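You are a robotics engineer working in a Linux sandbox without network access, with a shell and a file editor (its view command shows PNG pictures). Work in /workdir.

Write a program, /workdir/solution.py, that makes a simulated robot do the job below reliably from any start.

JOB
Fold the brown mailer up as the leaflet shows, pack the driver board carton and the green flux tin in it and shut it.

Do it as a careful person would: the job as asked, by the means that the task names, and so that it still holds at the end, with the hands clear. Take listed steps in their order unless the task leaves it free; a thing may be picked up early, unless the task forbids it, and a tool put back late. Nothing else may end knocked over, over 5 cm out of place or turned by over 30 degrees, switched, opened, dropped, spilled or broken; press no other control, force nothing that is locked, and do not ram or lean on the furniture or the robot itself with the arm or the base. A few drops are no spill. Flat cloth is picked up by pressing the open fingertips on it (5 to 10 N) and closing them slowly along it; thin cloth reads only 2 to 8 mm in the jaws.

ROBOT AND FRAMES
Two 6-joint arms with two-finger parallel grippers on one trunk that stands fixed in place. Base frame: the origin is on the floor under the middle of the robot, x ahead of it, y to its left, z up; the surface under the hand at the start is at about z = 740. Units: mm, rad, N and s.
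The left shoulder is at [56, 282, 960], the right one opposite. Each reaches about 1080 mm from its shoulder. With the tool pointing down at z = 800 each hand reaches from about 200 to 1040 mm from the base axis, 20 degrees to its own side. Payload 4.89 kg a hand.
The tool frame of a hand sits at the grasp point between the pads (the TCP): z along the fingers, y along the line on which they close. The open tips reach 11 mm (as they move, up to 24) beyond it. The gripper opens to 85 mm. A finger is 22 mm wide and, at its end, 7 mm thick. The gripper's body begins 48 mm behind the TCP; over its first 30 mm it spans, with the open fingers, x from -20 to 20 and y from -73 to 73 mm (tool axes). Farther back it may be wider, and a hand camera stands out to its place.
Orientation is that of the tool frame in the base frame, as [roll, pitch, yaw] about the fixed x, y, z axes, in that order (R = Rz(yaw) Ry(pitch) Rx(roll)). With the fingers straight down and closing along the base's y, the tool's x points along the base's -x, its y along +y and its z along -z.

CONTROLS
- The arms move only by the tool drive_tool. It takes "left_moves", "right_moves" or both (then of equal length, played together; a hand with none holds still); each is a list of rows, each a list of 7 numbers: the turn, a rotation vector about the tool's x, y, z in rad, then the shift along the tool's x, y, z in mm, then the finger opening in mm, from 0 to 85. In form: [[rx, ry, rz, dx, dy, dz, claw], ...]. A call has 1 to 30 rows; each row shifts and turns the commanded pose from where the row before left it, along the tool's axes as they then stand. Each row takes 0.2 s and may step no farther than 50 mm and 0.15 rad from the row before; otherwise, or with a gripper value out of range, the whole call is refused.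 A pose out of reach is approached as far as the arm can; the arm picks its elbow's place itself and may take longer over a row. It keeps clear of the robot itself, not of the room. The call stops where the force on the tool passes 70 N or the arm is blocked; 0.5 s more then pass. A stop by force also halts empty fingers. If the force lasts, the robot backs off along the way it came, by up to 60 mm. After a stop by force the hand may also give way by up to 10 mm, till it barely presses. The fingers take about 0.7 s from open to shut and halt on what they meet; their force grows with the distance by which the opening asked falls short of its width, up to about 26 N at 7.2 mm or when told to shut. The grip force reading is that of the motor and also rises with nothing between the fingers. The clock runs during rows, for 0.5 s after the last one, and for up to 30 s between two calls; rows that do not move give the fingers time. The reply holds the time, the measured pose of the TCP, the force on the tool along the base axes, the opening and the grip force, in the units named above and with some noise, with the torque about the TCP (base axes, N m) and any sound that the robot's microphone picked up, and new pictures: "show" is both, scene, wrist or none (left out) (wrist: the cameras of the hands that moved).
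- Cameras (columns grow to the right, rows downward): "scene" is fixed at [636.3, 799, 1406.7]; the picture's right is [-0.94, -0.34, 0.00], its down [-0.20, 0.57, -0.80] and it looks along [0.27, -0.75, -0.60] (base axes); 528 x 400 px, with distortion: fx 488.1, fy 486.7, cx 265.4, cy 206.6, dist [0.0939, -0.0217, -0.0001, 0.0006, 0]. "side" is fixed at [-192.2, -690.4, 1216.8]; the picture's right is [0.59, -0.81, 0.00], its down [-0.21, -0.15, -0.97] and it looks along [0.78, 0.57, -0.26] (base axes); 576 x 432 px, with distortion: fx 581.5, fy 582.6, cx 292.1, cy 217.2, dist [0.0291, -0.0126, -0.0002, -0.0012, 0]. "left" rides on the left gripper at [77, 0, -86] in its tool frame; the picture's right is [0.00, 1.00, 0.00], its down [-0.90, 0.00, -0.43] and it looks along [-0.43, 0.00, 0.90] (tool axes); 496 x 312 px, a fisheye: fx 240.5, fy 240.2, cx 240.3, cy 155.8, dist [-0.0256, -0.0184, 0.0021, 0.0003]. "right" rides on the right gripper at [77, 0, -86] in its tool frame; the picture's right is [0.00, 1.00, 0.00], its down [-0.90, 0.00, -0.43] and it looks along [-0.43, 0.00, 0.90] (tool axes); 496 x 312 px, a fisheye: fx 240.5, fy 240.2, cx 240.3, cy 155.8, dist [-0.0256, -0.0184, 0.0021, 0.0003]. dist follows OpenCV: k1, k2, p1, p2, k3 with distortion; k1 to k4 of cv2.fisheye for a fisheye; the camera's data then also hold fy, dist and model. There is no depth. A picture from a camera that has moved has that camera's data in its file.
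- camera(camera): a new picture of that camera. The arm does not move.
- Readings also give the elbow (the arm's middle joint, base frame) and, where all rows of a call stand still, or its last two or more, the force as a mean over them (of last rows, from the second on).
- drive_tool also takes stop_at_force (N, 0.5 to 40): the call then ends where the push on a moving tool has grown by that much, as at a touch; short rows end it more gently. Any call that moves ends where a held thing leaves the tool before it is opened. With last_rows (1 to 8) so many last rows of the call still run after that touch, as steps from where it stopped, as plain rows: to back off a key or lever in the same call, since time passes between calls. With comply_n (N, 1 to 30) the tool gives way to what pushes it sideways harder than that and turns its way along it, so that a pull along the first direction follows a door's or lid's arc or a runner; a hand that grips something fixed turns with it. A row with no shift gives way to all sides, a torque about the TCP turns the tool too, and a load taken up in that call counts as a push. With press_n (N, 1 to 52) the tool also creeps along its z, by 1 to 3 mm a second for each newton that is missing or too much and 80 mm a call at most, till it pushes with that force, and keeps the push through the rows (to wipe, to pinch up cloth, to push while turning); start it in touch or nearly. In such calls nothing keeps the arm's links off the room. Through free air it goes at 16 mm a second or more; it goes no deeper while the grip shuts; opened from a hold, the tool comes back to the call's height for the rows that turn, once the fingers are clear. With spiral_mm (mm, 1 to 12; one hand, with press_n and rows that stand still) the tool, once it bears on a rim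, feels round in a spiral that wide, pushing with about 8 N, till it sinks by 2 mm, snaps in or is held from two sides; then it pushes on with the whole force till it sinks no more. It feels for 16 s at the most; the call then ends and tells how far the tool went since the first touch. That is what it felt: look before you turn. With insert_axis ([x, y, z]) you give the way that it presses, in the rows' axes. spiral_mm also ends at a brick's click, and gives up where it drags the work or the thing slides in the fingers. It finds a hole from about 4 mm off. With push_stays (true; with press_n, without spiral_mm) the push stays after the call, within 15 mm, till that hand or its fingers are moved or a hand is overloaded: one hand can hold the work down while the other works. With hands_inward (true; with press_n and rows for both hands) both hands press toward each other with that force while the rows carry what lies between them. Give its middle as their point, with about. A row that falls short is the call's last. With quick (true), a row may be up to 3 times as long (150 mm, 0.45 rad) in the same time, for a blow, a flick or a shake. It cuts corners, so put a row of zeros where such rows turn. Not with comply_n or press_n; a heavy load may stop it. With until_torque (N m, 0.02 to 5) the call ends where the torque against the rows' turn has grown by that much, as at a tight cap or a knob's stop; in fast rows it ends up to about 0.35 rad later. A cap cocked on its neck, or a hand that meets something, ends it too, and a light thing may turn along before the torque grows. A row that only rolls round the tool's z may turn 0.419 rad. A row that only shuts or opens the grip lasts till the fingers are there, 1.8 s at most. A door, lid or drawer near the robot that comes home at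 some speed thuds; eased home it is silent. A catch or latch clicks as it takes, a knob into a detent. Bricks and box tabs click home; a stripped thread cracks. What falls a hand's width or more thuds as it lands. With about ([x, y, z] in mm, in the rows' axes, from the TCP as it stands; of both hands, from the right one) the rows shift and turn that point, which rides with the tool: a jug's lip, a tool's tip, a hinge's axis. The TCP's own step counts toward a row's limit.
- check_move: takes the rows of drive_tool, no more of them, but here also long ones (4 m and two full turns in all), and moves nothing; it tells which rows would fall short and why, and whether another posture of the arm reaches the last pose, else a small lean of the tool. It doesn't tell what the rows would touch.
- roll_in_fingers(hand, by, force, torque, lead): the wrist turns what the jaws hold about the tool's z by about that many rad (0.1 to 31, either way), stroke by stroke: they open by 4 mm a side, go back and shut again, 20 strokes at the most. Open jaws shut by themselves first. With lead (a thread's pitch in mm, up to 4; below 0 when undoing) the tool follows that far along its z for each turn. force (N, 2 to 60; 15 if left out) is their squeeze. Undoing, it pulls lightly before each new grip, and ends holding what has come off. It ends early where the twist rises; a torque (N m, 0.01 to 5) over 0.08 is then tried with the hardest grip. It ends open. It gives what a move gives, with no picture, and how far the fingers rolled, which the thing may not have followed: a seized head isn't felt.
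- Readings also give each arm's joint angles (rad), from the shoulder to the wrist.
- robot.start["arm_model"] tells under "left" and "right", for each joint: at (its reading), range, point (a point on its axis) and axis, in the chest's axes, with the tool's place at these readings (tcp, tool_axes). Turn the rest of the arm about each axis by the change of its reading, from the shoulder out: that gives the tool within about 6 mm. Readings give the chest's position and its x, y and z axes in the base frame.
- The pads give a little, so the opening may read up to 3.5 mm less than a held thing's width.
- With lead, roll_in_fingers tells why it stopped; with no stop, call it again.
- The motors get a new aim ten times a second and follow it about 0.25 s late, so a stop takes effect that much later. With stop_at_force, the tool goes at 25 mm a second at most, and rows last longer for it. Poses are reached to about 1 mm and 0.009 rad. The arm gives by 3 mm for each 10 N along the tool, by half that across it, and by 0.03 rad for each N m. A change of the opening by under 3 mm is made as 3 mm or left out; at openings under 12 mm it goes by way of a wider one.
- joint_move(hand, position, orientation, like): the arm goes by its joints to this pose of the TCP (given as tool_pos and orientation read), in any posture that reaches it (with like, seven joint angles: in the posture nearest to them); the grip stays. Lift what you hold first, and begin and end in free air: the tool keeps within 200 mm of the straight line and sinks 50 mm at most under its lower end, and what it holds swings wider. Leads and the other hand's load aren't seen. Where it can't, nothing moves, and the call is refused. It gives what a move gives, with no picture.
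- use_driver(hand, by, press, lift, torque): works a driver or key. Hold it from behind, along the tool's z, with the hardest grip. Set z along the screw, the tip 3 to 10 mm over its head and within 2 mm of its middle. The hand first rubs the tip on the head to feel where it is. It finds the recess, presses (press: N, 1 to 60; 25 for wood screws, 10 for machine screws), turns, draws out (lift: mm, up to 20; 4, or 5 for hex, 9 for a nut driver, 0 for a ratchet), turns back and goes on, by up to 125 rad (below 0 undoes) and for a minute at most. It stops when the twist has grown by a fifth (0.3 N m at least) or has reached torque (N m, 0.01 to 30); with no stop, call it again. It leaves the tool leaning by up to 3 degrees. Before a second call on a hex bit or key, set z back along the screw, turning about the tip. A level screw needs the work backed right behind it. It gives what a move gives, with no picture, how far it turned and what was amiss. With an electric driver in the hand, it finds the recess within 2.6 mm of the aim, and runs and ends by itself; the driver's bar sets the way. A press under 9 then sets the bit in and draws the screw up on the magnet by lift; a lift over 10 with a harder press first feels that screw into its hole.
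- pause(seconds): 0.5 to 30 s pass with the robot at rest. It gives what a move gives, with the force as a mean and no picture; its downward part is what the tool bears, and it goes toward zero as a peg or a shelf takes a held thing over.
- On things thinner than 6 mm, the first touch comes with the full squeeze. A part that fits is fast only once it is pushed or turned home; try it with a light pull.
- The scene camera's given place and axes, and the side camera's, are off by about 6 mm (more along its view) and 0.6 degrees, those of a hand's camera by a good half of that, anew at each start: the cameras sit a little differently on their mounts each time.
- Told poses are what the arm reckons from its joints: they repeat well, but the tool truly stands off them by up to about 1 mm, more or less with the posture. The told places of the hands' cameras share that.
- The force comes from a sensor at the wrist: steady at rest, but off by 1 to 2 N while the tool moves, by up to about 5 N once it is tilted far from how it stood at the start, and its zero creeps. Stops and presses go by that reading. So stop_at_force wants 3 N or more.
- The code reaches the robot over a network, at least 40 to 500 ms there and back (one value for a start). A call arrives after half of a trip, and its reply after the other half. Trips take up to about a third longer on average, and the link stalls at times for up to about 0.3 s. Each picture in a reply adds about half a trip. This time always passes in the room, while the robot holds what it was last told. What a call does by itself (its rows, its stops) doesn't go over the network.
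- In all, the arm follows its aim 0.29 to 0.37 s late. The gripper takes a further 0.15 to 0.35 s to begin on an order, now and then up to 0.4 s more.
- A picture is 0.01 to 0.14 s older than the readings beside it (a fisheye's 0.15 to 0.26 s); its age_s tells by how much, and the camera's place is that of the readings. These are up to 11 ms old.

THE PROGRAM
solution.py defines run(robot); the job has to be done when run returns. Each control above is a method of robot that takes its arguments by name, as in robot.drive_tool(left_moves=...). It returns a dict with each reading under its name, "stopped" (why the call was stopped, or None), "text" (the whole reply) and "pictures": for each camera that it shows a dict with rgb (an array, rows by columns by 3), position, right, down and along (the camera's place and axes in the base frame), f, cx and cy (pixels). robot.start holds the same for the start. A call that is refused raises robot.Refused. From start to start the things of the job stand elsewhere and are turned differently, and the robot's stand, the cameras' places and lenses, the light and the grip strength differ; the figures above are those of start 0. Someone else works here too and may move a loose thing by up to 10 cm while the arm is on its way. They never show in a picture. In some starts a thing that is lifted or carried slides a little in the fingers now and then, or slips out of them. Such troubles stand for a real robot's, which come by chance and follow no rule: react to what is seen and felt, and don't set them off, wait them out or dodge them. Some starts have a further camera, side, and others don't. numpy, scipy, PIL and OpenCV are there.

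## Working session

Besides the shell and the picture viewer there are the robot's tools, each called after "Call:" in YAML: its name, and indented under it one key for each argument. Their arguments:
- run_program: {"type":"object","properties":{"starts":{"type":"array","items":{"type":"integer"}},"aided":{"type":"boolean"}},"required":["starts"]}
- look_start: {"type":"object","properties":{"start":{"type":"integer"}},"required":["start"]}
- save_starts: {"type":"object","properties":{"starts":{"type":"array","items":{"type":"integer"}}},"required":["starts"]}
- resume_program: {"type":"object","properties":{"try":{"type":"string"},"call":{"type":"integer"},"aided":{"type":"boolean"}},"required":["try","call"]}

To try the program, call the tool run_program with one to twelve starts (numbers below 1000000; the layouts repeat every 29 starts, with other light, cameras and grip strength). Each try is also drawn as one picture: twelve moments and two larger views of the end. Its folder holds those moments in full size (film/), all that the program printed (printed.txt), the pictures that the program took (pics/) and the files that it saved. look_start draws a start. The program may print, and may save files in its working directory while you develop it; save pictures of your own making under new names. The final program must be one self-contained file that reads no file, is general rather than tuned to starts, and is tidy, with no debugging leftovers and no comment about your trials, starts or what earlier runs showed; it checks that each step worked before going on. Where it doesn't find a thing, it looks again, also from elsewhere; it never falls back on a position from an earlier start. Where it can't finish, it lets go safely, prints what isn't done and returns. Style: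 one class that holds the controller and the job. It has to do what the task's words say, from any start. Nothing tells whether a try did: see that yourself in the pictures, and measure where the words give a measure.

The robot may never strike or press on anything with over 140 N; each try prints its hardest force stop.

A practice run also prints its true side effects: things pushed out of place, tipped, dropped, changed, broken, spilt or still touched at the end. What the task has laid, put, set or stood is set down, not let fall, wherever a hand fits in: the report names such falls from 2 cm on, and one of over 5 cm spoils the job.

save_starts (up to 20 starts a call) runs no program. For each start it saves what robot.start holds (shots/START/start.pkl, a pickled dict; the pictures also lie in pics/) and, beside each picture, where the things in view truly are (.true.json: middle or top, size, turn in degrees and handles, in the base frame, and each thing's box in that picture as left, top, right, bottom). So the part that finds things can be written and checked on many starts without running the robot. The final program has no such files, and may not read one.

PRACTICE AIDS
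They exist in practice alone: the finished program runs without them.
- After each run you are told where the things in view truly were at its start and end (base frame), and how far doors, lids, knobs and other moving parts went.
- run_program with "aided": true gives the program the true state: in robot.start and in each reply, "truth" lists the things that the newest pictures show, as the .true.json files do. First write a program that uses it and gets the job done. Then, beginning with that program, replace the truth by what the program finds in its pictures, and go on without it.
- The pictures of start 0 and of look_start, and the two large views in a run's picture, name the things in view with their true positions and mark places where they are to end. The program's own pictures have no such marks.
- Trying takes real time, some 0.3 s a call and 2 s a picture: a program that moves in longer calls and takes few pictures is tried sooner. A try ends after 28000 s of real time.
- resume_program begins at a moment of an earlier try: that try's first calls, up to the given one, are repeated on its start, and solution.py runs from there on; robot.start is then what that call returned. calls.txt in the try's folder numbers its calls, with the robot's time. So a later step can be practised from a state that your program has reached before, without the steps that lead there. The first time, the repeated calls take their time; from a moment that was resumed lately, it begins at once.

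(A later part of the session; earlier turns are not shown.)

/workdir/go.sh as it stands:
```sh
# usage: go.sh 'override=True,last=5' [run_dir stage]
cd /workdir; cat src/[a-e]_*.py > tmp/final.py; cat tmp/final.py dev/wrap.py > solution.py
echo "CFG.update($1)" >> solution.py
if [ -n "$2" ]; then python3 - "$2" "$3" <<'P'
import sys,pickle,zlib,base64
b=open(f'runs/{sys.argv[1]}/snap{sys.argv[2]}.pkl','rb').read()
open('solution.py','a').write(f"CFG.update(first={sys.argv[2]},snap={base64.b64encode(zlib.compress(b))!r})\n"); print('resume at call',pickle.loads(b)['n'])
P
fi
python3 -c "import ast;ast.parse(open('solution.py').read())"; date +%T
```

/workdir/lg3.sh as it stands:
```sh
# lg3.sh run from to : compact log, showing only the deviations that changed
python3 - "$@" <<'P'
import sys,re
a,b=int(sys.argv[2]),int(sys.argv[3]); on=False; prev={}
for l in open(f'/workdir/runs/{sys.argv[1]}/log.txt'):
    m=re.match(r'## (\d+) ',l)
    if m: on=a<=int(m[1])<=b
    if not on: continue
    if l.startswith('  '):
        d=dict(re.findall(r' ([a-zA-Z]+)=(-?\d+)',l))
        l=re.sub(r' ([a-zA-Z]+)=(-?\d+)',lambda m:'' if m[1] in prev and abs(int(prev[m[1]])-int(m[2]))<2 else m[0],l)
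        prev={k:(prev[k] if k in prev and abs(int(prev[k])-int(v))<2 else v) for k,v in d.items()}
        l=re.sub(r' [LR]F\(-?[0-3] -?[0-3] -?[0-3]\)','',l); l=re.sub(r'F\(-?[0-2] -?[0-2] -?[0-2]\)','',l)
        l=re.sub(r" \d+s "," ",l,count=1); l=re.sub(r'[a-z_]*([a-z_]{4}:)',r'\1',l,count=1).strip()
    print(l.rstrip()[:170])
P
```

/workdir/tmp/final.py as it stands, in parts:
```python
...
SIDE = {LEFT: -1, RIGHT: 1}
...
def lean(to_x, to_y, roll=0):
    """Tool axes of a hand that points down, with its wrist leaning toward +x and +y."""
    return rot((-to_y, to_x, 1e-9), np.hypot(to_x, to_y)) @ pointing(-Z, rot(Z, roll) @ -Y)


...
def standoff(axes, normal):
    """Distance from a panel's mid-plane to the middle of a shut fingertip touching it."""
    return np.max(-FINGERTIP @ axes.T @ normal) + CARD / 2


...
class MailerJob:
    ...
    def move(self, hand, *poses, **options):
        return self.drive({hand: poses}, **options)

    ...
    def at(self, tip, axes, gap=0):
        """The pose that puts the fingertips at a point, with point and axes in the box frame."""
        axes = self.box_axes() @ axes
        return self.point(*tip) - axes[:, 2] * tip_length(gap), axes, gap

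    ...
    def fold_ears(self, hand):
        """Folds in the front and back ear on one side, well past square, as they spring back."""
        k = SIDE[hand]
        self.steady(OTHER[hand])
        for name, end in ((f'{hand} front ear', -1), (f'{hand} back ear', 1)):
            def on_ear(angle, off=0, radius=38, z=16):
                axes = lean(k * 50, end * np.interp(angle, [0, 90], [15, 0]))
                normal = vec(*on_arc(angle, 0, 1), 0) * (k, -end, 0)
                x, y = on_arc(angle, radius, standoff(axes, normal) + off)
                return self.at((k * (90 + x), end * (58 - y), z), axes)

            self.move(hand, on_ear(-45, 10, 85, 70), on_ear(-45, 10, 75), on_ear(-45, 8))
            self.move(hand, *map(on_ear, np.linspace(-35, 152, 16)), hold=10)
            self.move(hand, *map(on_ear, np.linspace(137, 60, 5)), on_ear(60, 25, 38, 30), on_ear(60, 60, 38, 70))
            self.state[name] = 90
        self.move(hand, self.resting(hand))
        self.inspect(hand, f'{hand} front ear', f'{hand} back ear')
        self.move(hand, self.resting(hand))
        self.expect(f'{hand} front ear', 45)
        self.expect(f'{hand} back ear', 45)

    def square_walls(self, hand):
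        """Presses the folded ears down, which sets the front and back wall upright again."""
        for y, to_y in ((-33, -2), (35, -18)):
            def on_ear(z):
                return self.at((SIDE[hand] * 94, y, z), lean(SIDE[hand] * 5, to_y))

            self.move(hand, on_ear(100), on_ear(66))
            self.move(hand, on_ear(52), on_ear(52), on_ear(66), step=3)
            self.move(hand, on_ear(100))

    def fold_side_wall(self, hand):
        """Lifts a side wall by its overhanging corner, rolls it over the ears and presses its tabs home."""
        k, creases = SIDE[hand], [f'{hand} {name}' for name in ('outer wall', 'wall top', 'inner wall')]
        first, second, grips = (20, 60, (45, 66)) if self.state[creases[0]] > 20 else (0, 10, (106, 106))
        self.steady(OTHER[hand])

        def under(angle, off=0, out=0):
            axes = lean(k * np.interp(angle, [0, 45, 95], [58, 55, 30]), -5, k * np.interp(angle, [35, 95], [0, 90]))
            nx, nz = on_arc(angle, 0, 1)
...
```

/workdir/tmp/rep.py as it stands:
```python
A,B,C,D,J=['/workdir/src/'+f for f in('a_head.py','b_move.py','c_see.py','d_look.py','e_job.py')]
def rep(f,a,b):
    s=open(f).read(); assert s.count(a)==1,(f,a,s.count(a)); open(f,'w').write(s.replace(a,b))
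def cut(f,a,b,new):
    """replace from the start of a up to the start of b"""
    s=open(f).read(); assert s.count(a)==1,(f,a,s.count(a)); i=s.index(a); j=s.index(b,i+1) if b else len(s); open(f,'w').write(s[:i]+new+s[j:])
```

Call:
resume_program:
  try: "036_start13"
  call: 90
  aided: true

```text
start 13: the program ran to its end; ended at 275 s after 18 calls; force stops 0; side effects: mailer is still touched; picture: runs/043_start13/film.png
truly, at the start (base frame, mm): brown mailer middle [758.0, 60.0, 741.0], turned -76.0 degrees; driver board carton middle [760.0, -244.0, 748.0], turned -66.0 degrees; brown mailer inside top [762.0, 61.0, 743.0], turned -76.0 degrees; green flux tin middle [908.0, -137.0, 748.0], turned 143.0 degrees; duster middle [750.0, -376.0, 757.0], its own corners [[815.0, -286.0, 741.0], [850.0, -381.0, 746.0], [680.0, -388.0, 749.0], [695.0, -299.0, 741.0]], 25% lying open; green wax stick middle [940.0, -340.0, 775.0], turned -90.0 degrees; blue polishing block middle [940.0, -410.0, 766.0], turned -90.0 degrees; brown mailer left front ear middle [648.0, 150.0, 741.0], turned to -0.0 degrees (shut 90.0, open 0.0); brown mailer right inner wall middle [804.0, -121.0, 741.0], turned to 0.0 degrees (shut 90.0, open 0.0); brown mailer left wall top middle [720.0, 210.0, 741.0], turned to 0.0 degrees (shut 90.0, open 0.0); brown mailer left inner wall middle [712.0, 241.0, 741.0], turned to 0.0 degrees (shut 90.0, open 0.0); brown mailer left outer wall middle [728.0, 178.0, 741.0], turned to -0.0 degrees (shut 90.0, open 0.0); dusting brush middle [1000.0, -300.0, 776.0], turned -90.0 degrees; brown mailer right wall top middle [796.0, -90.0, 741.0], turned to 0.0 degrees (shut 90.0, open 0.0); orange oil bottle middle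 [1005.0, -370.0, 780.0], turned -90.0 degrees; brown mailer right front ear middle [704.0, -72.0, 741.0], turned to -0.0 degrees (shut 90.0, open 0.0)
truly, at the end (base frame, mm): brown mailer middle [665.0, 186.0, 741.0], turned -88.0 degrees; driver board carton middle [760.0, -244.0, 748.0], turned -66.0 degrees; brown mailer inside top [669.0, 186.0, 743.0], turned -88.0 degrees; green flux tin middle [908.0, -137.0, 748.0], turned 143.0 degrees; brown mailer front wall middle [607.0, 183.0, 770.0], turned to 86.6 degrees (shut 90.0, open 0.0); brown mailer left outer wall middle [660.0, 308.0, 742.0], turned to 0.2 degrees (shut 90.0, open 0.0); brown mailer back wall middle [726.0, 188.0, 770.0], turned to 81.4 degrees (shut 90.0, open 0.0); brown mailer left front ear middle [593.0, 296.0, 769.0], turned to -21.0 degrees (shut 90.0, open 0.0); brown mailer left back ear middle [727.0, 303.0, 768.0], turned to -13.5 degrees (shut 90.0, open 0.0); brown mailer right front ear middle [636.0, 91.0, 771.0], turned to 82.5 degrees (shut 90.0, open 0.0); brown mailer left wall top middle [659.0, 341.0, 742.0], turned to 0.1 degrees (shut 90.0, open 0.0); brown mailer lid middle [738.0, 189.0, 853.0], turned to 0.8 degrees (shut 90.0, open 0.0); brown mailer left lid wing middle [733.0, 292.0, 854.0], turned to 0.0 degrees (shut 90.0, open 0.0); brown mailer left inner wall middle [657.0, 372.0, 742.0], turned to -0.0 degrees (shut 90.0, open 0.0); brown mailer right back ear middle [705.0, 94.0, 773.0], turned to 80.7 degrees (shut 90.0, open 0.0); brown mailer right outer wall middle [670.0, 63.0, 742.0], turned to 0.1 degrees (shut 90.0, open 0.0)
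truly, parts that move: brown mailer left front ear turns from 90 (shut) to 0 (open) degrees: -0 at the start, -21 to -0 on the way, -21 at the end; brown mailer right inner wall turns from 90 (shut) to 0 (open) degrees: 0 at the start, 0 to 0.7 on the way, 0.7 at the end; brown mailer left wall top turns from 90 (shut) to 0 (open) degrees: 0 at the start, 0 to 0.1 on the way, 0.1 at the end; brown mailer left inner wall turns from 90 (shut) to 0 (open) degrees: 0 at the start, 0 to 0 on the way, -0 at the end; brown mailer left outer wall turns from 90 (shut) to 0 (open) degrees: -0 at the start, -0 to 0.2 on the way, 0.2 at the end; brown mailer right wall top turns from 90 (shut) to 0 (open) degrees: 0 at the start, -0.8 to 0 on the way, -0.8 at the end; brown mailer right front ear turns from 90 (shut) to 0 (open) degrees: -0 at the start, -0 to 83.9 on the way, 82.5 at the end; brown mailer front wall turns from 90 (shut) to 0 (open) degrees: 82.1 at the start, 82.1 to 92.6 on the way, 86.6 at the end
```

```bash
cd /workdir; cut -c1-130 runs/043_start13/log.txt | sed 's/box.*//' | paste - - | cut -c1-220
```

```text
# start {'fw': 82.1, 'bw': 81.0, 'rfe': 83.6, 'rbe': 82.0, 'rwt': -0.8, 'riw': 0.7, 'row': 0.1}	  1 231s exp:1240 LF(2 -2 29) R(94 -33 68)g0F(0 -0 2) 
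  2 233s exp:1242 LF(1 -2 28) R(94 -33 58)g0F(0 1 3) 	# 56 {'fw': 82.2, 'bw': 81.0, 'rfe': 83.3, 'rbe': 82.0, 'rwt': -0.8, 'riw': 0.7, 'row': 0.1}
  3 234s exp:1242 LF(1 -2 28) R(94 -32 58)g0F(0 2 9) 	# 52 {'fw': 83.4, 'bw': 81.0, 'rfe': 83.9, 'rbe': 82.0, 'rwt': -0.8, 'riw': 0.7, 'row': 0.1}
  4 236s exp:1242 LF(1 -1 28) R(94 -31 57)g0F(2 4 15) 	# 48 {'fw': 84.8, 'bw': 81.0, 'rfe': 83.9, 'rbe': 82.0, 'rwt': -0.8, 'riw': 0.7, 'row': 0.1}
  5 239s exp:1243 LF(2 -2 29) R(93 -33 67)g0F(0 0 -0) 	# up {'fw': 82.8, 'bw': 81.0, 'rfe': 82.5, 'rbe': 82.0, 'rwt': -0.8, 'riw': 0.7, 'row': 0.1}
  6 244s exp:1244 LF(2 -4 32) R(94 -32 101)g0F(0 -0 0) 	# later {'fw': 82.8, 'bw': 81.0, 'rfe': 82.5, 'rbe': 82.0, 'rwt': -0.8, 'riw': 0.7, 'row': 0.1}
  7 246s exp:1240 LF(1 -2 30) R(94 35 68)g0F(-0 -0 1) 	  8 248s exp:1242 LF(0 -1 28) R(93 35 58)g0F(-1 -0 2) 
# 56 {'fw': 82.8, 'bw': 80.9, 'rfe': 82.5, 'rbe': 82.2, 'rwt': -0.8, 'riw': 0.7, 'row': 0.1}	  9 250s exp:1242 LF(3 0 30) R(94 35 57)g0F(0 -3 9) 
# 52 {'fw': 82.8, 'bw': 81.2, 'rfe': 82.5, 'rbe': 81.6, 'rwt': -0.8, 'riw': 0.7, 'row': 0.1}	  10 251s exp:1242 LF(3 1 30) R(94 35 57)g0F(0 -4 15) 
# 48 {'fw': 82.8, 'bw': 81.4, 'rfe': 82.5, 'rbe': 81.5, 'rwt': -0.8, 'riw': 0.7, 'row': 0.1}	  11 254s exp:1243 LF(3 -0 31) R(94 35 67)g0F(-1 0 1) 
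# up {'fw': 82.8, 'bw': 81.4, 'rfe': 82.5, 'rbe': 80.7, 'rwt': -0.8, 'riw': 0.7, 'row': 0.1}	  12 259s exp:1244 LF(3 0 31) R(94 35 101)g0F(-1 -0 0) 
# later {'fw': 82.8, 'bw': 81.4, 'rfe': 82.5, 'rbe': 80.7, 'rwt': -0.8, 'riw': 0.7, 'row': 0.1}	  13 261s exp:1246 LF(1 -2 31) R(49 -74 49)g0F(-2 0 2) 
  14 263s exp:1248 LF(0 -2 31) R(49 -66 50)g0F(-2 -0 2) 	# -66 {'fw': 90.1, 'bw': 81.4, 'rfe': 82.5, 'rbe': 80.7, 'rwt': -0.8, 'riw': 0.7, 'row': 0.1}
  15 265s exp:1248 LF(3 1 30) R(50 -62 50)g0F(-1 -7 3) 	# -60 {'fw': 92.5, 'bw': 81.4, 'rfe': 82.5, 'rbe': 80.7, 'rwt': -0.8, 'riw': 0.7, 'row': 0.1}
  16 266s exp:1248 LF(2 7 29) R(50 -57 50)g0F(2 -10 4) 	# -54 {'fw': 92.6, 'bw': 81.4, 'rfe': 82.5, 'rbe': 80.7, 'rwt': -0.8, 'riw': 0.7, 'row': 0.1}
  17 270s exp:1249 LF(2 6 30) R(49 -79 49)g0F(-2 1 2) 	# off {'fw': 86.6, 'bw': 81.4, 'rfe': 82.5, 'rbe': 80.7, 'rwt': -0.8, 'riw': 0.7, 'row': 0.1}
  18 275s exp:1250 LF(2 5 30) R(49 -89 49)g0F(-2 0 2) 	# later {'fw': 86.6, 'bw': 81.4, 'rfe': 82.5, 'rbe': 80.7, 'rwt': -0.8, 'riw': 0.7, 'row': 0.1}
## end 275s {'lfe': -21, 'riw': 1, 'lwt': 0, 'liw': 0, 'low': 0, 'rwt': -1, 'rfe': 82, 'row': 0, 'lbe': -14, 'fw': 87, 'bw': 81, '	
```

```bash
cd /workdir && python3 - <<'P'
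import sys; sys.path.insert(0,'tmp')
from rep import *
cut(J,"    def square_walls","    def fold_side_wall",'''    def square_walls(self, hand):
        """Nudges the front and back wall upright; leaning out, their ears would prop the side wall up."""
        k = SIDE[hand]
        for end in (-1, 1):
            def outside(x, off, z=42):
                axes = lean(k * 48, end * 22)
                return self.at((k * x, end * (56.5 + standoff(axes, end * Y) + off), z), axes)

            self.move(hand, outside(160, 25, 110), outside(74, 20), outside(74, 8))
            self.move(hand, outside(74, -5), outside(74, -5), outside(74, 6), step=3)
            self.move(hand, outside(74, 20), outside(160, 25, 110))

''')
rep(J,"np.linspace(-35, 152, 16)","np.linspace(-35, 156, 16)")
P
./go.sh 'override=True,once=1,tol=2' 036_start13 7;  timeout 500 python3 dev/dry2.py 28 square_walls 2>&1 | cut -c1-170| tail -30;  timeout 500 python3 dev/dry2.py 3 2>&1 | cut -c1-170| tail -30
```

```text
resume at call 90
16:14:44
    square_walls:953 r (8.0, 'pad/fw', '7/7') 
    square_walls:954 r (-1.5, 'pad/fw', '4/10') 
    square_walls:953 r (8.4, 'pad/bw', '10/10') 
    square_walls:954 r (-1.4, 'pad/bw', '4/10') 
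The mailer is folded, packed and shut.
28 dry 219 calls 582 s [('tin', 'r', 22.0), ('ton', 'r', 36), ('ton', 'r', 36), ('ton', 'r', 22.0), ('tin', 'r', 22.0), ('tin', 'r', 22.0)]
The mailer is folded, packed and shut.
3 dry 177 calls 486 s [('ton', 'r', 22.0), ('ton', 'r', 22.0), ('tin', 'r', 22.0), ('tin', 'r', 22.0)]
```

Call:
resume_program:
  try: "036_start13"
  call: 90
  aided: true

```text
start 13: the program ran to its end; ended at 566 s after 133 calls; force stops 0; side effects: none; picture: runs/044_start13/film.png
truly, at the start (base frame, mm): brown mailer middle [758.0, 60.0, 741.0], turned -76.0 degrees; driver board carton middle [760.0, -244.0, 748.0], turned -66.0 degrees; brown mailer inside top [762.0, 61.0, 743.0], turned -76.0 degrees; green flux tin middle [908.0, -137.0, 748.0], turned 143.0 degrees; duster middle [750.0, -376.0, 757.0], its own corners [[815.0, -286.0, 741.0], [850.0, -381.0, 746.0], [680.0, -388.0, 749.0], [695.0, -299.0, 741.0]], 25% lying open; green wax stick middle [940.0, -340.0, 775.0], turned -90.0 degrees; blue polishing block middle [940.0, -410.0, 766.0], turned -90.0 degrees; brown mailer left front ear middle [648.0, 150.0, 741.0], turned to -0.0 degrees (shut 90.0, open 0.0); brown mailer right inner wall middle [804.0, -121.0, 741.0], turned to 0.0 degrees (shut 90.0, open 0.0); brown mailer left wall top middle [720.0, 210.0, 741.0], turned to 0.0 degrees (shut 90.0, open 0.0); brown mailer left inner wall middle [712.0, 241.0, 741.0], turned to 0.0 degrees (shut 90.0, open 0.0); brown mailer left outer wall middle [728.0, 178.0, 741.0], turned to -0.0 degrees (shut 90.0, open 0.0); dusting brush middle [1000.0, -300.0, 776.0], turned -90.0 degrees; brown mailer right wall top middle [796.0, -90.0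, 741.0], turned to 0.0 degrees (shut 90.0, open 0.0); orange oil bottle middle [1005.0, -370.0, 780.0], turned -90.0 degrees; brown mailer right front ear middle [704.0, -72.0, 741.0], turned to -0.0 degrees (shut 90.0, open 0.0)
truly, at the end (base frame, mm): brown mailer middle [734.0, 186.0, 741.0], turned -89.0 degrees; driver board carton middle [733.0, 224.0, 751.0], turned 0.0 degrees; brown mailer inside top [738.0, 186.0, 743.0], turned -89.0 degrees; green flux tin middle [735.0, 152.0, 751.0], turned 128.0 degrees; brown mailer right wall top middle [735.0, 95.0, 799.0], turned to 90.7 degrees (shut 90.0, open 0.0); brown mailer left wall top middle [733.0, 276.0, 799.0], turned to 91.7 degrees (shut 90.0, open 0.0); brown mailer right front ear middle [703.0, 95.0, 770.0], turned to 89.5 degrees (shut 90.0, open 0.0); brown mailer left front ear middle [701.0, 275.0, 770.0], turned to 89.5 degrees (shut 90.0, open 0.0); brown mailer right outer wall middle [735.0, 92.0, 771.0], turned to 89.5 degrees (shut 90.0, open 0.0); brown mailer left outer wall middle [733.0, 279.0, 771.0], turned to 89.5 degrees (shut 90.0, open 0.0); brown mailer right lid wing middle [735.0, 106.0, 777.0], turned to 96.7 degrees (shut 90.0, open 0.0); brown mailer left lid wing middle [733.0, 266.0, 777.0], turned to 95.4 degrees (shut 90.0, open 0.0); brown mailer right inner wall middle [735.0, 99.0, 771.0], turned to 88.6 degrees (shut 90.0, open 0.0); brown mailer left inner wall middle [733.0, 272.0, 771.0], turned to 87.6 degrees (shut 90.0, open 0.0); brown mailer right back ear middle [766.0, 96.0, 769.0], turned to 89.5 degrees (shut 90.0, open 0.0); brown mailer lid middle [734.0, 186.0, 798.0], turned to 90.5 degrees (shut 90.0, open 0.0)
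truly, parts that move: brown mailer left front ear turns from 90 (shut) to 0 (open) degrees: -0 at the start, -21 to 154.3 on the way, 89.5 at the end; brown mailer right inner wall turns from 90 (shut) to 0 (open) degrees: 0 at the start, 0 to 109.7 on the way, 88.6 at the end; brown mailer left wall top turns from 90 (shut) to 0 (open) degrees: 0 at the start, 0 to 99.1 on the way, 91.7 at the end; brown mailer left inner wall turns from 90 (shut) to 0 (open) degrees: 0 at the start, 0 to 109 on the way, 87.6 at the end; brown mailer left outer wall turns from 90 (shut) to 0 (open) degrees: -0 at the start, -0 to 90.3 on the way, 89.5 at the end; brown mailer right wall top turns from 90 (shut) to 0 (open) degrees: 0 at the start, -0.8 to 93.9 on the way, 90.7 at the end; brown mailer right front ear turns from 90 (shut) to 0 (open) degrees: -0 at the start, -0 to 90 on the way, 89.5 at the end; brown mailer front wall turns from 90 (shut) to 0 (open) degrees: 82.1 at the start, 82.1 to 89.6 on the way, 89.1 at the end
The mailer is folded, packed and shut.
```

```bash
cd /workdir; ./lg3.sh 044_start13 7 16 | grep -v -E "draw:|look:" | cut -c1-150
```

```text
## 7 fold_side_wall_right call 0 229s
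1 alls:953 LF(2 -2 29) R(74 -77 43)g0 box(0 1 1)0.0 fw=82 bw=81 lbe=-14
2 alls:954 LF(2 -1 29) R(74 -76 43)g0F(-3 2 1) box(0 1 1)0.0
3 alls:955 LF(2 -2 30) R(160 -95 111)g0F(-4 2 2) box(0 1 1)0.0
4 alls:953 LF(2 -3 29) R(75 78 43)g0 box(0 1 1)0.0
5 alls:954 LF(2 -3 29) R(75 76 43)g0 box(0 1 1)0.0
6 alls:955 LF(0 -1 28) R(160 95 111)g0 box(0 1 1)0.0
7 wall:985 LF(0 -2 31) R(239 -47 -28)g0 box(0 1 1)0.0
8 wall:987 LF(3 0 31) R(105 -38 109)g0 box(0 2 1)1.0 bw=84 rfe=89 row=84 rwt=6 riw=5
9 wall:988 LF(3 1 31) R(55 -8 11)g0 box(0 2 1)1.0 rbe=90 row=90 rwt=90 riw=67
10 wall:991 L(-31 2 6)g0F(4 -2 44) box(0 2 1)1.0
11 wall:992 LF(4 -3 45) R(73 -9 18)g0F(-8 1 1) box(0 2 1)1.0 rwt=70 riw=108
12 wall:993 LF(7 -3 45) R(76 -9 18)g0F(-21 2 -0) box(1 2 1)1.0 riw=110
13 wall:994 LF(8 -2 44) R(77 -9 16)g0F(-20 1 12) box(1 2 1)1.0 rwt=80 riw=100 click, click
14 wall:995 LF(7 -2 45) R(49 -7 18)g0 box(1 2 1)1.0
15 wall:996 LF(7 -2 45) R(79 -6 64)g0 box(1 2 1)1.0
16 wall:997 LF(7 -1 43) R(78 -6 61)g0F(1 -6 28) box(1 2 1)1.0 rwt=94 riw=87
17 wall:998 LF(7 -2 44) R(80 -6 91)g0 box(1 2 1)1.0 bw=88
18 wall:999 LF(6 -1 44) R(190 -71 181)g0 box(1 2 1)1.0
# look 1.00 {} E=26 box(0 2 1)1.0 bw=88 lbe=-14 rfe=90 rbe=90 rwt=93 riw=87
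## 8 fold_ears_left call 22 283s
23 eady:338 R(89 -9 28)g46 box(0 0 1)0.0
24 eady:339 R(90 -9 23)g10 box(0 0 2)0.0
25 ears:935 L(-99 -103 16)g0 box(-1 0 2)0.0
26 ears:936 L(-61 -30 17)g0 box(-1 -1 1)0.0 lfe=154
27 ears:937 L(-170 -60 71)g0 box(-1 0 2)0.0 lfe=85
28 ears:935 L(-99 104 17)g0 box(-1 -1 2)0.0
29 ears:936 L(-61 30 17)g0 box(0 0 1)0.0 lbe=155
30 ears:937 L(-170 61 71)g0 box(-1 0 2)0.0 lbe=86
31 ears:939 L(-190 -69 181)g0 box(-0 -1 2)0.0
# look 1.00 {'lfe': 90, 'lbe': 90} E=28 box(0 0 2)0.0 bw=88 lfe=85 lbe=86 rfe=90 rbe=90 rwt=93 riw=88
34 ears:941 L(-190 -70 182)g0 box(-1 0 2)0.0
## 9 fold_side_wall_left call 34 319s
35 wall:985 L(-240 -44 -28)g0 box(-1 0 2)0.0
36 wall:987 L(-105 -38 109)g0 box(-1 -1 2)0.0 lfe=89 low=84 lwt=6 liw=5
37 wall:988 L(-55 -9 11)g0 RF(-4 1 1) box(-1 0 1)0.0 lbe=90 low=90 lwt=99 liw=56
38 wall:992 L(-72 -9 17)g0F(14 -2 1) RF(-14 2 1) box(-5 -1 2)0.0 lwt=78 liw=90 rwt=92
39 wall:993 L(-81 -9 19)g0F(16 -2 1) RF(-17 2 1) box(-6 -1 2)0.0 lwt=71 liw=109
40 wall:994 L(-82 -9 14)g0F(21 -2 10) RF(-20 3 1) box(-7 -1 1)0.0 fw=88 lwt=80 liw=100 click, click
41 wall:995 L(-47 -7 19)g0 box(0 0 2)0.0
42 wall:996 L(-80 -6 64)g0 box(-1 0 2)0.0
43 wall:997 L(-80 -7 60)g0F(2 -6 27) box(0 0 2)0.0 lwt=94 liw=86
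44 wall:998 L(-80 -7 93)g0 box(0 0 2)0.0
45 wall:999 L(-190 -70 180)g0 box(0 0 2)0.0
# look 1.00 {} E=28 box(0 0 2)0.0 fw=89 bw=89 lfe=90 lbe=90 lwt=93 liw=86 rfe=90 rbe=90 rwt=92
## 10 fold_flap call 47 352s
48 flap:1018 L(-49 58 194)g40 box(-1 0 2)0.0
49 flap:1019 L(-48 58 193)g3 box(-1 0 1)0.0
50 flap:1020 L(-48 57 166)g3F(4 -1 1) box(-1 1 2)-1.0 l=-8 fp=102
51 flap:1021 L(-48 45 183)g24 box(0 0 2)0.0 bw=89 fp=56
52 flap:1022 L(-151 -51 260)g0 box(0 0 2)0.0
# look 1.00 {'fp': 55} E=28 box(0 0 2)0.0 fw=89 bw=89 lfe=90 lbe=90 lwt=93 liw=86 rfe=90 rbe=90 rwt=92
## 11 fold_wing_left call 54 373s
55 wing:1037 L(-114 81 87)g0 box(0 0 2)0.0
57 wing:1038 L(-51 50 88)g0 box(0 2 3)-1.0 t1 l=-4 lW=170
58 wing:1039 L(-190 -70 180)g0 box(-1 0 2)0.0 fw=90
# look 1.00 {'lW': 95} E=28 box(-1 0 2)0.0 fw=90 bw=89 lfe=90 lbe=90 lW=98 lwt=93 liw=86 rfe=90 rbe=90 rwt=92
61 wing:1042 L(-190 -70 180)g0 box(0 0 2)0.0
## 12 fold_wing_right call 61 396s
65 eady:338 L(-90 -9 30)g45 box(0 0 1)0.0
66 eady:339 L(-90 -8 24)g10 box(1 -0 2)0.0
67 wing:1037 R(115 80 87)g0 box(0 0 2)0.0
69 wing:1038 R(52 49 87)g0 box(0 3 3)1.0 t1 l=-4 rW=168
70 wing:1039 R(189 -70 181)g0 box(0 1 2)0.0
# look 1.00 {'rW': 95} E=28 box(0 0 2)0.0 fw=90 bw=89 lfe=90 lbe=90 lwt=93 liw=87 rfe=90 rbe=90
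73 wing:1042 R(189 -70 181)g0 box(0 0 2)0.0
## 13 push_onto_table call 73 430s
74 arry:907 L(-90 -9 24)g10 box(-0 -0 2)0.0
## 14 pack_carton call 77 438s
# look 1.00 {} E=100 box(-0 -0 1)0.0 fw=90 bw=89 lfe=90 lbe=90 liw=87 rfe=90 rbe=90
80 pack:750 L(-190 -70 181)g0 box(0 0 1)0.0
# item carton (array([ 761., -244.]), np.int64(294)) ('true', [760.0, -244.0, 748.0], -66.0, 0, 'inbox', array([429.,  26.,   8.]))
# grip right 474 22.0
# item carton (array([ 761., -244.]), np.int64(294)) ('true', [760.0, -244.0, 748.0], -66.0, 0, 'inbox', array([429.,  26.,   8.]))
# grip right 474 22.0
85 pick:678 R(425 25 127)g85 box(0 0 1)0.0
# item carton (array([ 760., -245.]), np.int64(294)) ('true', [760.0, -244.0, 748.0], -66.0, 0, 'inbox', array([429.,  26.,   8.]))
87 pick:684 R(426 23 43)g85 box(0 0 1)0.0
88 pick:685 R(426 23 17)g85 box(0 0 1)0.0
89 pick:687 R(430 25 7)g48 box(0 0 1)0.0
90 pick:690 R(430 25 82)g48 box(0 0 1)0.0
91 pack:763 R(-35 -9 83)g48 box(0 0 1)0.0
92 pack:765 R(-36 -0 41)g48 box(0 0 1)0.0
93 down:701 R(-36 -0 16)g48F(-1 0 5) box(0 1 1)0.0
94 down:703 R(-35 -1 18)g61 box(0 1 1)0.0
95 pack:769 R(188 -71 180)g0 box(0 1 1)0.0
# look 1.00 {} E=100 box(0 1 1)0.0 fw=90 bw=89 lfe=90 lbe=90 liw=87 rfe=90 rbe=90
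# item carton (array([733., 222.]), np.int64(-2)) ('true', [734.0, 221.0, 751.0], -1.0, 0, 'inbox', array([-36.,  -1.,  11.]))
## 15 pack_tin call 97 478s
# look 1.00 {} E=101 box(0 0 1)0.0 fw=90 bw=89 lfe=90 lbe=90 liw=87 rfe=90 rbe=90
100 pack:750 L(-191 -71 181)g0 box(0 0 1)0.0
# item ux tin (array([ 907., -138.]), 0) ('true', [908.0, -137.0, 748.0], 143.0, 0, 'inbox', array([322., 173.,   8.]))
# grip right 195 22.0
# item ux tin (array([ 907., -138.]), 0) ('true', [908.0, -137.0, 748.0], 143.0, 0, 'inbox', array([322., 173.,   8.]))
# grip right 195 22.0
105 pick:678 R(323 167 126)g85 box(0 0 1)0.0
# item ux tin (array([ 908., -137.]), 0) ('true', [908.0, -137.0, 748.0], 143.0, 0, 'inbox', array([322., 173.,   8.]))
107 pick:684 R(322 168 42)g85 box(0 0 1)0.0
108 pick:685 R(322 168 16)g85 box(0 0 1)0.0
109 pick:687 R(321 172 7)g51 box(0 0 1)0.0
110 pick:690 R(321 172 81)g51 box(0 0 1)0.0
111 pack:763 R(33 -9 84)g51 box(0 0 1)0.0
112 pack:765 R(33 -0 41)g51 box(0 0 1)0.0
113 down:701 R(34 -1 16)g51 box(0 0 1)0.0  STOP row 7 (right hand): the force on the tool changed by as much as was asked; the commanded pose now l
114 down:703 R(33 -2 18)g64 box(0 0 1)0.0
115 pack:769 R(189 -71 180)g0 box(0 0 1)0.0
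# look 1.00 {} E=101 box(0 0 1)0.0 fw=90 bw=89 lfe=90 lbe=90 liw=87 rfe=90 rbe=90
# item ux tin (array([734., 152.]), 0) ('true', [735.0, 152.0, 751.0], 127.0, 0, 'inbox', array([33., -0., 11.]))
## 16 shut_lid call 117 515s
118 _lid:1066 R(99 -0 62)g0 box(0 0 1)0.0
119 _lid:1068 R(98 -0 57)g0F(1 -3 20) box(0 0 1)0.0
120 _lid:1070 L(-0 55 196)g30 RF(1 -2 25) box(0 0 1)0.0
121 _lid:1071 L(-1 42 161)g36F(-0 -1 5) RF(1 -2 25) box(0 0 1)0.0 l=4 fp=104
123 _lid:1072 L(-1 -25 76)g48F(-0 -3 5) RF(0 -1 24) box(0 0 1)0.0 bw=91 l=66 fp=110
124 _lid:1073 L(-1 -49 53)g50F(0 2 3) RF(0 -1 24) box(-1 -1 1)1.0 l=90 fp=89 lW=95
125 _lid:1075 L(-1 -65 113)g50 RF(0 -1 24) box(-1 -1 1)1.0
# look 1.00 {'l': 90} E=101 box(-1 -1 1)1.0 fw=89 bw=91 lfe=90 lbe=90 lW=95 liw=88 rfe=90 rbe=90
130 _lid:1079 L(-190 -71 181)g0 box(0 0 1)0.0
# look 1.00 {'l': 90} E=100 box(0 0 1)0.0 fw=89 bw=91 lfe=90 lbe=90 lW=95 liw=88 rfe=90 rbe=90
133 _lid:1081 L(-190 -71 181)g0 box(0 0 1)0.0
## end 566s {'lfe': 90, 'riw': 89, 'lwt': 92, 'liw': 88, 'low': 90, 'rwt': 91, 'rfe': 90, 'row': 90, 'lbe': 90, 'fw': 89, 'bw': 91, 'rbe': 90, 'l': 90
```

```bash
cd /workdir && wc -l src/*.py dev/wrap.py && cat src/a_head.py
```

```text
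  230 src/a_head.py
  117 src/b_move.py
  196 src/c_see.py
   71 src/d_look.py
  525 src/e_job.py
   95 dev/wrap.py
 1234 total
"""Folds the brown mailer up, packs the carton and the tin in it and shuts it.

Lengths are in mm and angles in degrees. The box frame has its origin under the
middle of the mailer's floor, x to the mailer's right, y toward the lid, z up.
The mailer is folded at the table's front edge, where a finger gets under it.
"""
import re
from contextlib import suppress

import cv2
import numpy as np
from scipy.spatial import KDTree
from scipy.spatial.transform import Rotation

LEFT, RIGHT = 'left', 'right'
SIDE = {LEFT: -1, RIGHT: 1}
OTHER = {LEFT: RIGHT, RIGHT: LEFT}
X, Y, Z = np.eye(3)
TABLE_Z = 740.0
CARD = 3.0
ITEM_HEIGHT = 17.0
CARTON, TIN = 'driver board carton', 'green flux tin'
ITEM_WIDTH = {CARTON: 48.0, TIN: 51.0}
ITEM_RADIUS = {CARTON: 46.0, TIN: 26.0}
ITEM_SPOT = {CARTON: -36.0, TIN: 36.0}
OPEN = 85.0
REACH = 916.0
FOLD_Y, FOLD_YAW = 190.0, -90.0
PACK_LEAN, PACK_TILT = 22.0, 14.0
POSE_LEEWAY = {'x': 30, 'y': 30, 'yaw': 10}
CAMERA_AT = np.array([77.0, 0.0, -86.0])
FINGERTIP = np.array([[i * x, j * y, z] for x, y, z in ((11, 7.5, 0), (10, 13, -6))
                      for i in (-1, 1) for j in (-1, 1)])


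class Failed(Exception):
    """A step did not work, and cannot be put right."""


def vec(*values):
    return np.array(values, float)


def unit(v):
    return np.asarray(v, float) / np.linalg.norm(v)


def cos_sin(angle):
    return np.cos(np.radians(angle)), np.sin(np.radians(angle))


def wrap(angle, period=360):
    return (angle + period / 2) % period - period / 2


def ramp(value, zero, one):
    return np.clip((value - zero) / (one - zero), 0, 1)


def rot(axis, angle):
    return cv2.Rodrigues(unit(axis) * np.radians(angle))[0]


def pointing(along, camera_side):
    """Tool axes with the fingers along a direction and the camera to one side."""
    z = unit(along)
    x = unit(camera_side - z * (camera_side @ z))
    return np.column_stack([x, np.cross(z, x), z])


def lean(to_x, to_y, roll=0):
    """Tool axes of a hand that points down, with its wrist leaning toward +x and +y."""
    return rot((-to_y, to_x, 1e-9), np.hypot(to_x, to_y)) @ pointing(-Z, rot(Z, roll) @ -Y)


def slant(azimuth, tilt, camera_side):
    """Tool axes of a hand whose wrist is tilted from the vertical toward an azimuth."""
    c, s = cos_sin(tilt)
    return pointing(-vec(*cos_sin(azimuth), 0) * s - Z * c, camera_side)


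def camera_pose(place, target, camera_side):
    """The pose of an open hand whose camera, at place, looks at target past the fingers."""
    axes = pointing(np.subtract(target, place), camera_side) @ rot(Y, 13)
    return place - axes @ CAMERA_AT, axes, OPEN


def shifted(pose, shift=0.0, gap=None):
    return pose[0] + shift, pose[1], pose[2] if gap is None else gap


def turn_between(a, b):
    return Rotation.from_matrix(a[1].T @ b[1]).as_rotvec()


def between(a, b, share):
    return a[0] + share * (b[0] - a[0]), a[1] @ cv2.Rodrigues(share * turn_between(a, b))[0], b[2]


def plan_track(paths, step):
    """Cuts the hands' paths, which are played together, into rows of at most step."""
    track, start = [], {hand: poses[0] for hand, poses in paths.items()}
    for i in range(1, max(map(len, paths.values()))):
        goal = {hand: poses[min(i, len(poses) - 1)] for hand, poses in paths.items()}
        count = 1 + int(0.999 * max(max(np.linalg.norm(goal[hand][0] - start[hand][0]) / step,
                                        np.linalg.norm(turn_between(start[hand], goal[hand])) / 0.13)
                                    for hand in paths))
        track += [{hand: between(start[hand], goal[hand], (j + 1) / count) for hand in paths} for j in range(count)]
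        start = goal
    return track


def rows_along(poses):
    return [np.r_[turn_between(a, b), (b[0] - a[0]) @ a[1], b[2]].tolist() for a, b in zip(poses, poses[1:])]


def tip_length(gap):
    """How far the fingertips reach beyond the TCP."""
    return np.sqrt(57.5 ** 2 - (gap / 2 - 5.7) ** 2) - 33.0


def standoff(axes, normal):
    """Distance from a panel's mid-plane to the middle of a shut fingertip touching it."""
    return np.max(-FINGERTIP @ axes.T @ normal) + CARD / 2


def on_arc(angle, radius, offset):
    """Where a point of a panel, offset to its underside, is once the panel is folded by angle."""
    c, s = cos_sin(angle)
    return radius * c + offset * s, radius * s - offset * c


def rectangle(x0, x1, y0, y1):
    return np.array([[x0, y0], [x1, y0], [x1, y1], [x0, y1]], float)


def mailer_panels():
    """For each panel of the flat mailer: parent, point on its crease, crease axis, outline."""
    ear = np.array([[90, 60], [142.5, 60], [142.5, 96], [118, 111.5], [90, 111.5]], float)
    curve = np.column_stack(cos_sin(np.linspace(-90, 0, 7)))
    wing = np.vstack([vec(82, 176) + (48.5, 55.5) * curve, [[130.5, 202], [82, 218]]])
    flap = np.vstack([[[78, 224]], vec(58, 255.5) + 20 * curve[::-1] * [1, -1]])
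    inner = np.array([[158.1, -54], [215, -51], [215, 51], [158.1, 54]])
    panels = {
        'floor': (None, None, None, rectangle(-93, 93, -56.5, 56.5)),
        'front wall': ('floor', vec(0, -56.5, 0), -X, rectangle(-90, 90, -114.5, -56.5)),
        'back wall': ('floor', vec(0, 56.5, 0), X, rectangle(-90, 90, 56.5, 114.5)),
        'lid': ('back wall', vec(0, 114.5, 0), X, rectangle(-82, 82, 114.5, 224)),
        'flap': ('lid', vec(0, 224, 0), X, np.vstack([flap, flap[::-1] * [-1, 1]])),
    }
    for side, k in SIDE.items():
        for name, parent, x, outline in (
                ('front ear', 'front wall', 90, ear * [1, -1]),
                ('back ear', 'back wall', 90, ear),
                ('wing', 'lid', 82, wing),
                ('outer wall', 'floor', 93, rectangle(93, 151.2, -57.5, 57.5)),
                ('wall top', f'{side} outer wall', 151.2, rectangle(151.2, 158.1, -56, 56)),
                ('inner wall', f'{side} wall top', 158.1, inner)):
            panels[f'{side} {name}'] = (parent, vec(k * x, 0, 0), -k * Y, outline * [k, 1])
    return panels


def rim_points(outline):
    """Evenly spread points of an outline, each with a neighbour along it and one above it."""
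    points = []
    for a, b in zip(outline, np.roll(outline, -1, axis=0)):
        a, b = vec(*a, 0), vec(*b, 0)
        for t in np.linspace(0, 1, int(np.linalg.norm(b - a) / 6) + 1, endpoint=False):
            point = a + t * (b - a)
            points.append([point, point + unit(b - a), point + Z * CARD / 2])
    return np.array(points)


PANELS = mailer_panels()
RIMS = {name: rim_points(panel[3]) for name, panel in PANELS.items()}


def panel_rims(state):
    """The rim points of all panels in the base frame, for a pose and crease angles."""
    frames = {'floor': (rot(Z, state['yaw']), vec(state['x'], state['y'], TABLE_Z + CARD / 2))}
    for name, (parent, crease, axis, _) in PANELS.items():
        if parent:
            axes, origin = frames[parent]
            fold = rot(axis, state[name])
            frames[name] = (axes @ fold, origin + axes @ (crease - fold @ crease))
    return [RIMS[name] @ axes.T + origin for name, (axes, origin) in frames.items()]


def project(view, points, state):
    """Fisheye pixels of base-frame points, with the state's correction of the camera mount."""
    mount = vec(*(state[view['hand'], i] for i in range(6)))
    local = ((points - view['position']) @ view['axes'] - mount[:3]) @ cv2.Rodrigues(np.radians(mount[3:]))[0]
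    radius = np.hypot(local[..., 0], local[..., 1]) + 1e-9
    theta = np.arctan2(radius, local[..., 2])
    scale = theta * np.polyval([*view['dist'][::-1], 1], theta ** 2) / radius
    return local[..., :2] * scale[..., None] * (view['f'], view['fy']) + (view['cx'], view['cy'])


def sample(image, pixels):
    return cv2.remap(image, pixels.astype(np.float32), None, cv2.INTER_LINEAR)


def fill(image, pixels):
    cv2.fillPoly(image, [np.round(pixels * 16).astype(np.int32)], 1, shift=4)


def hand_blocks(gap):
    """Corners, in the tool frame, of blocks that enclose a hand and its wrist."""
    tip, half = tip_length(gap), gap / 2
    spans = [((-25, 25), (-45, 45), (-95, -44)), ((-55, 100), (-42, 42), (-330, -75))]
    for k in (-1, 1):
        spans += [((-14, 14), (k * (half - 3), k * (half + 17)), (tip - 40, tip + 3)),
                  ((-21, 21), (k * (half - 3), k * (half + 30)), (tip - 50, tip - 33)),
                  ((-22, 22), (k * 8, k * 76), (-85, tip - 50))]
    return [np.array([[x, y, z] for x in xs for y in ys for z in zs]) for xs, ys, zs in spans]


def best_match(maps, template, yaws):
    """Score, pixel and yaw at which template(x, y), turned by yaw, fits a stack of maps best."""
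    best = (-np.inf, None, None)
    for yaw in yaws:
        weights = np.array(template(yaw), np.float32)
        scores = sum(cv2.filter2D(m, -1, w, borderType=cv2.BORDER_CONSTANT) for m, w in zip(maps, weights))
        pixel = np.unravel_index(np.argmax(scores), scores.shape)
        score = scores[pixel] / np.maximum(weights, 0).sum()
        if score > best[0]:
            best = (score, pixel, yaw)
    return best
```

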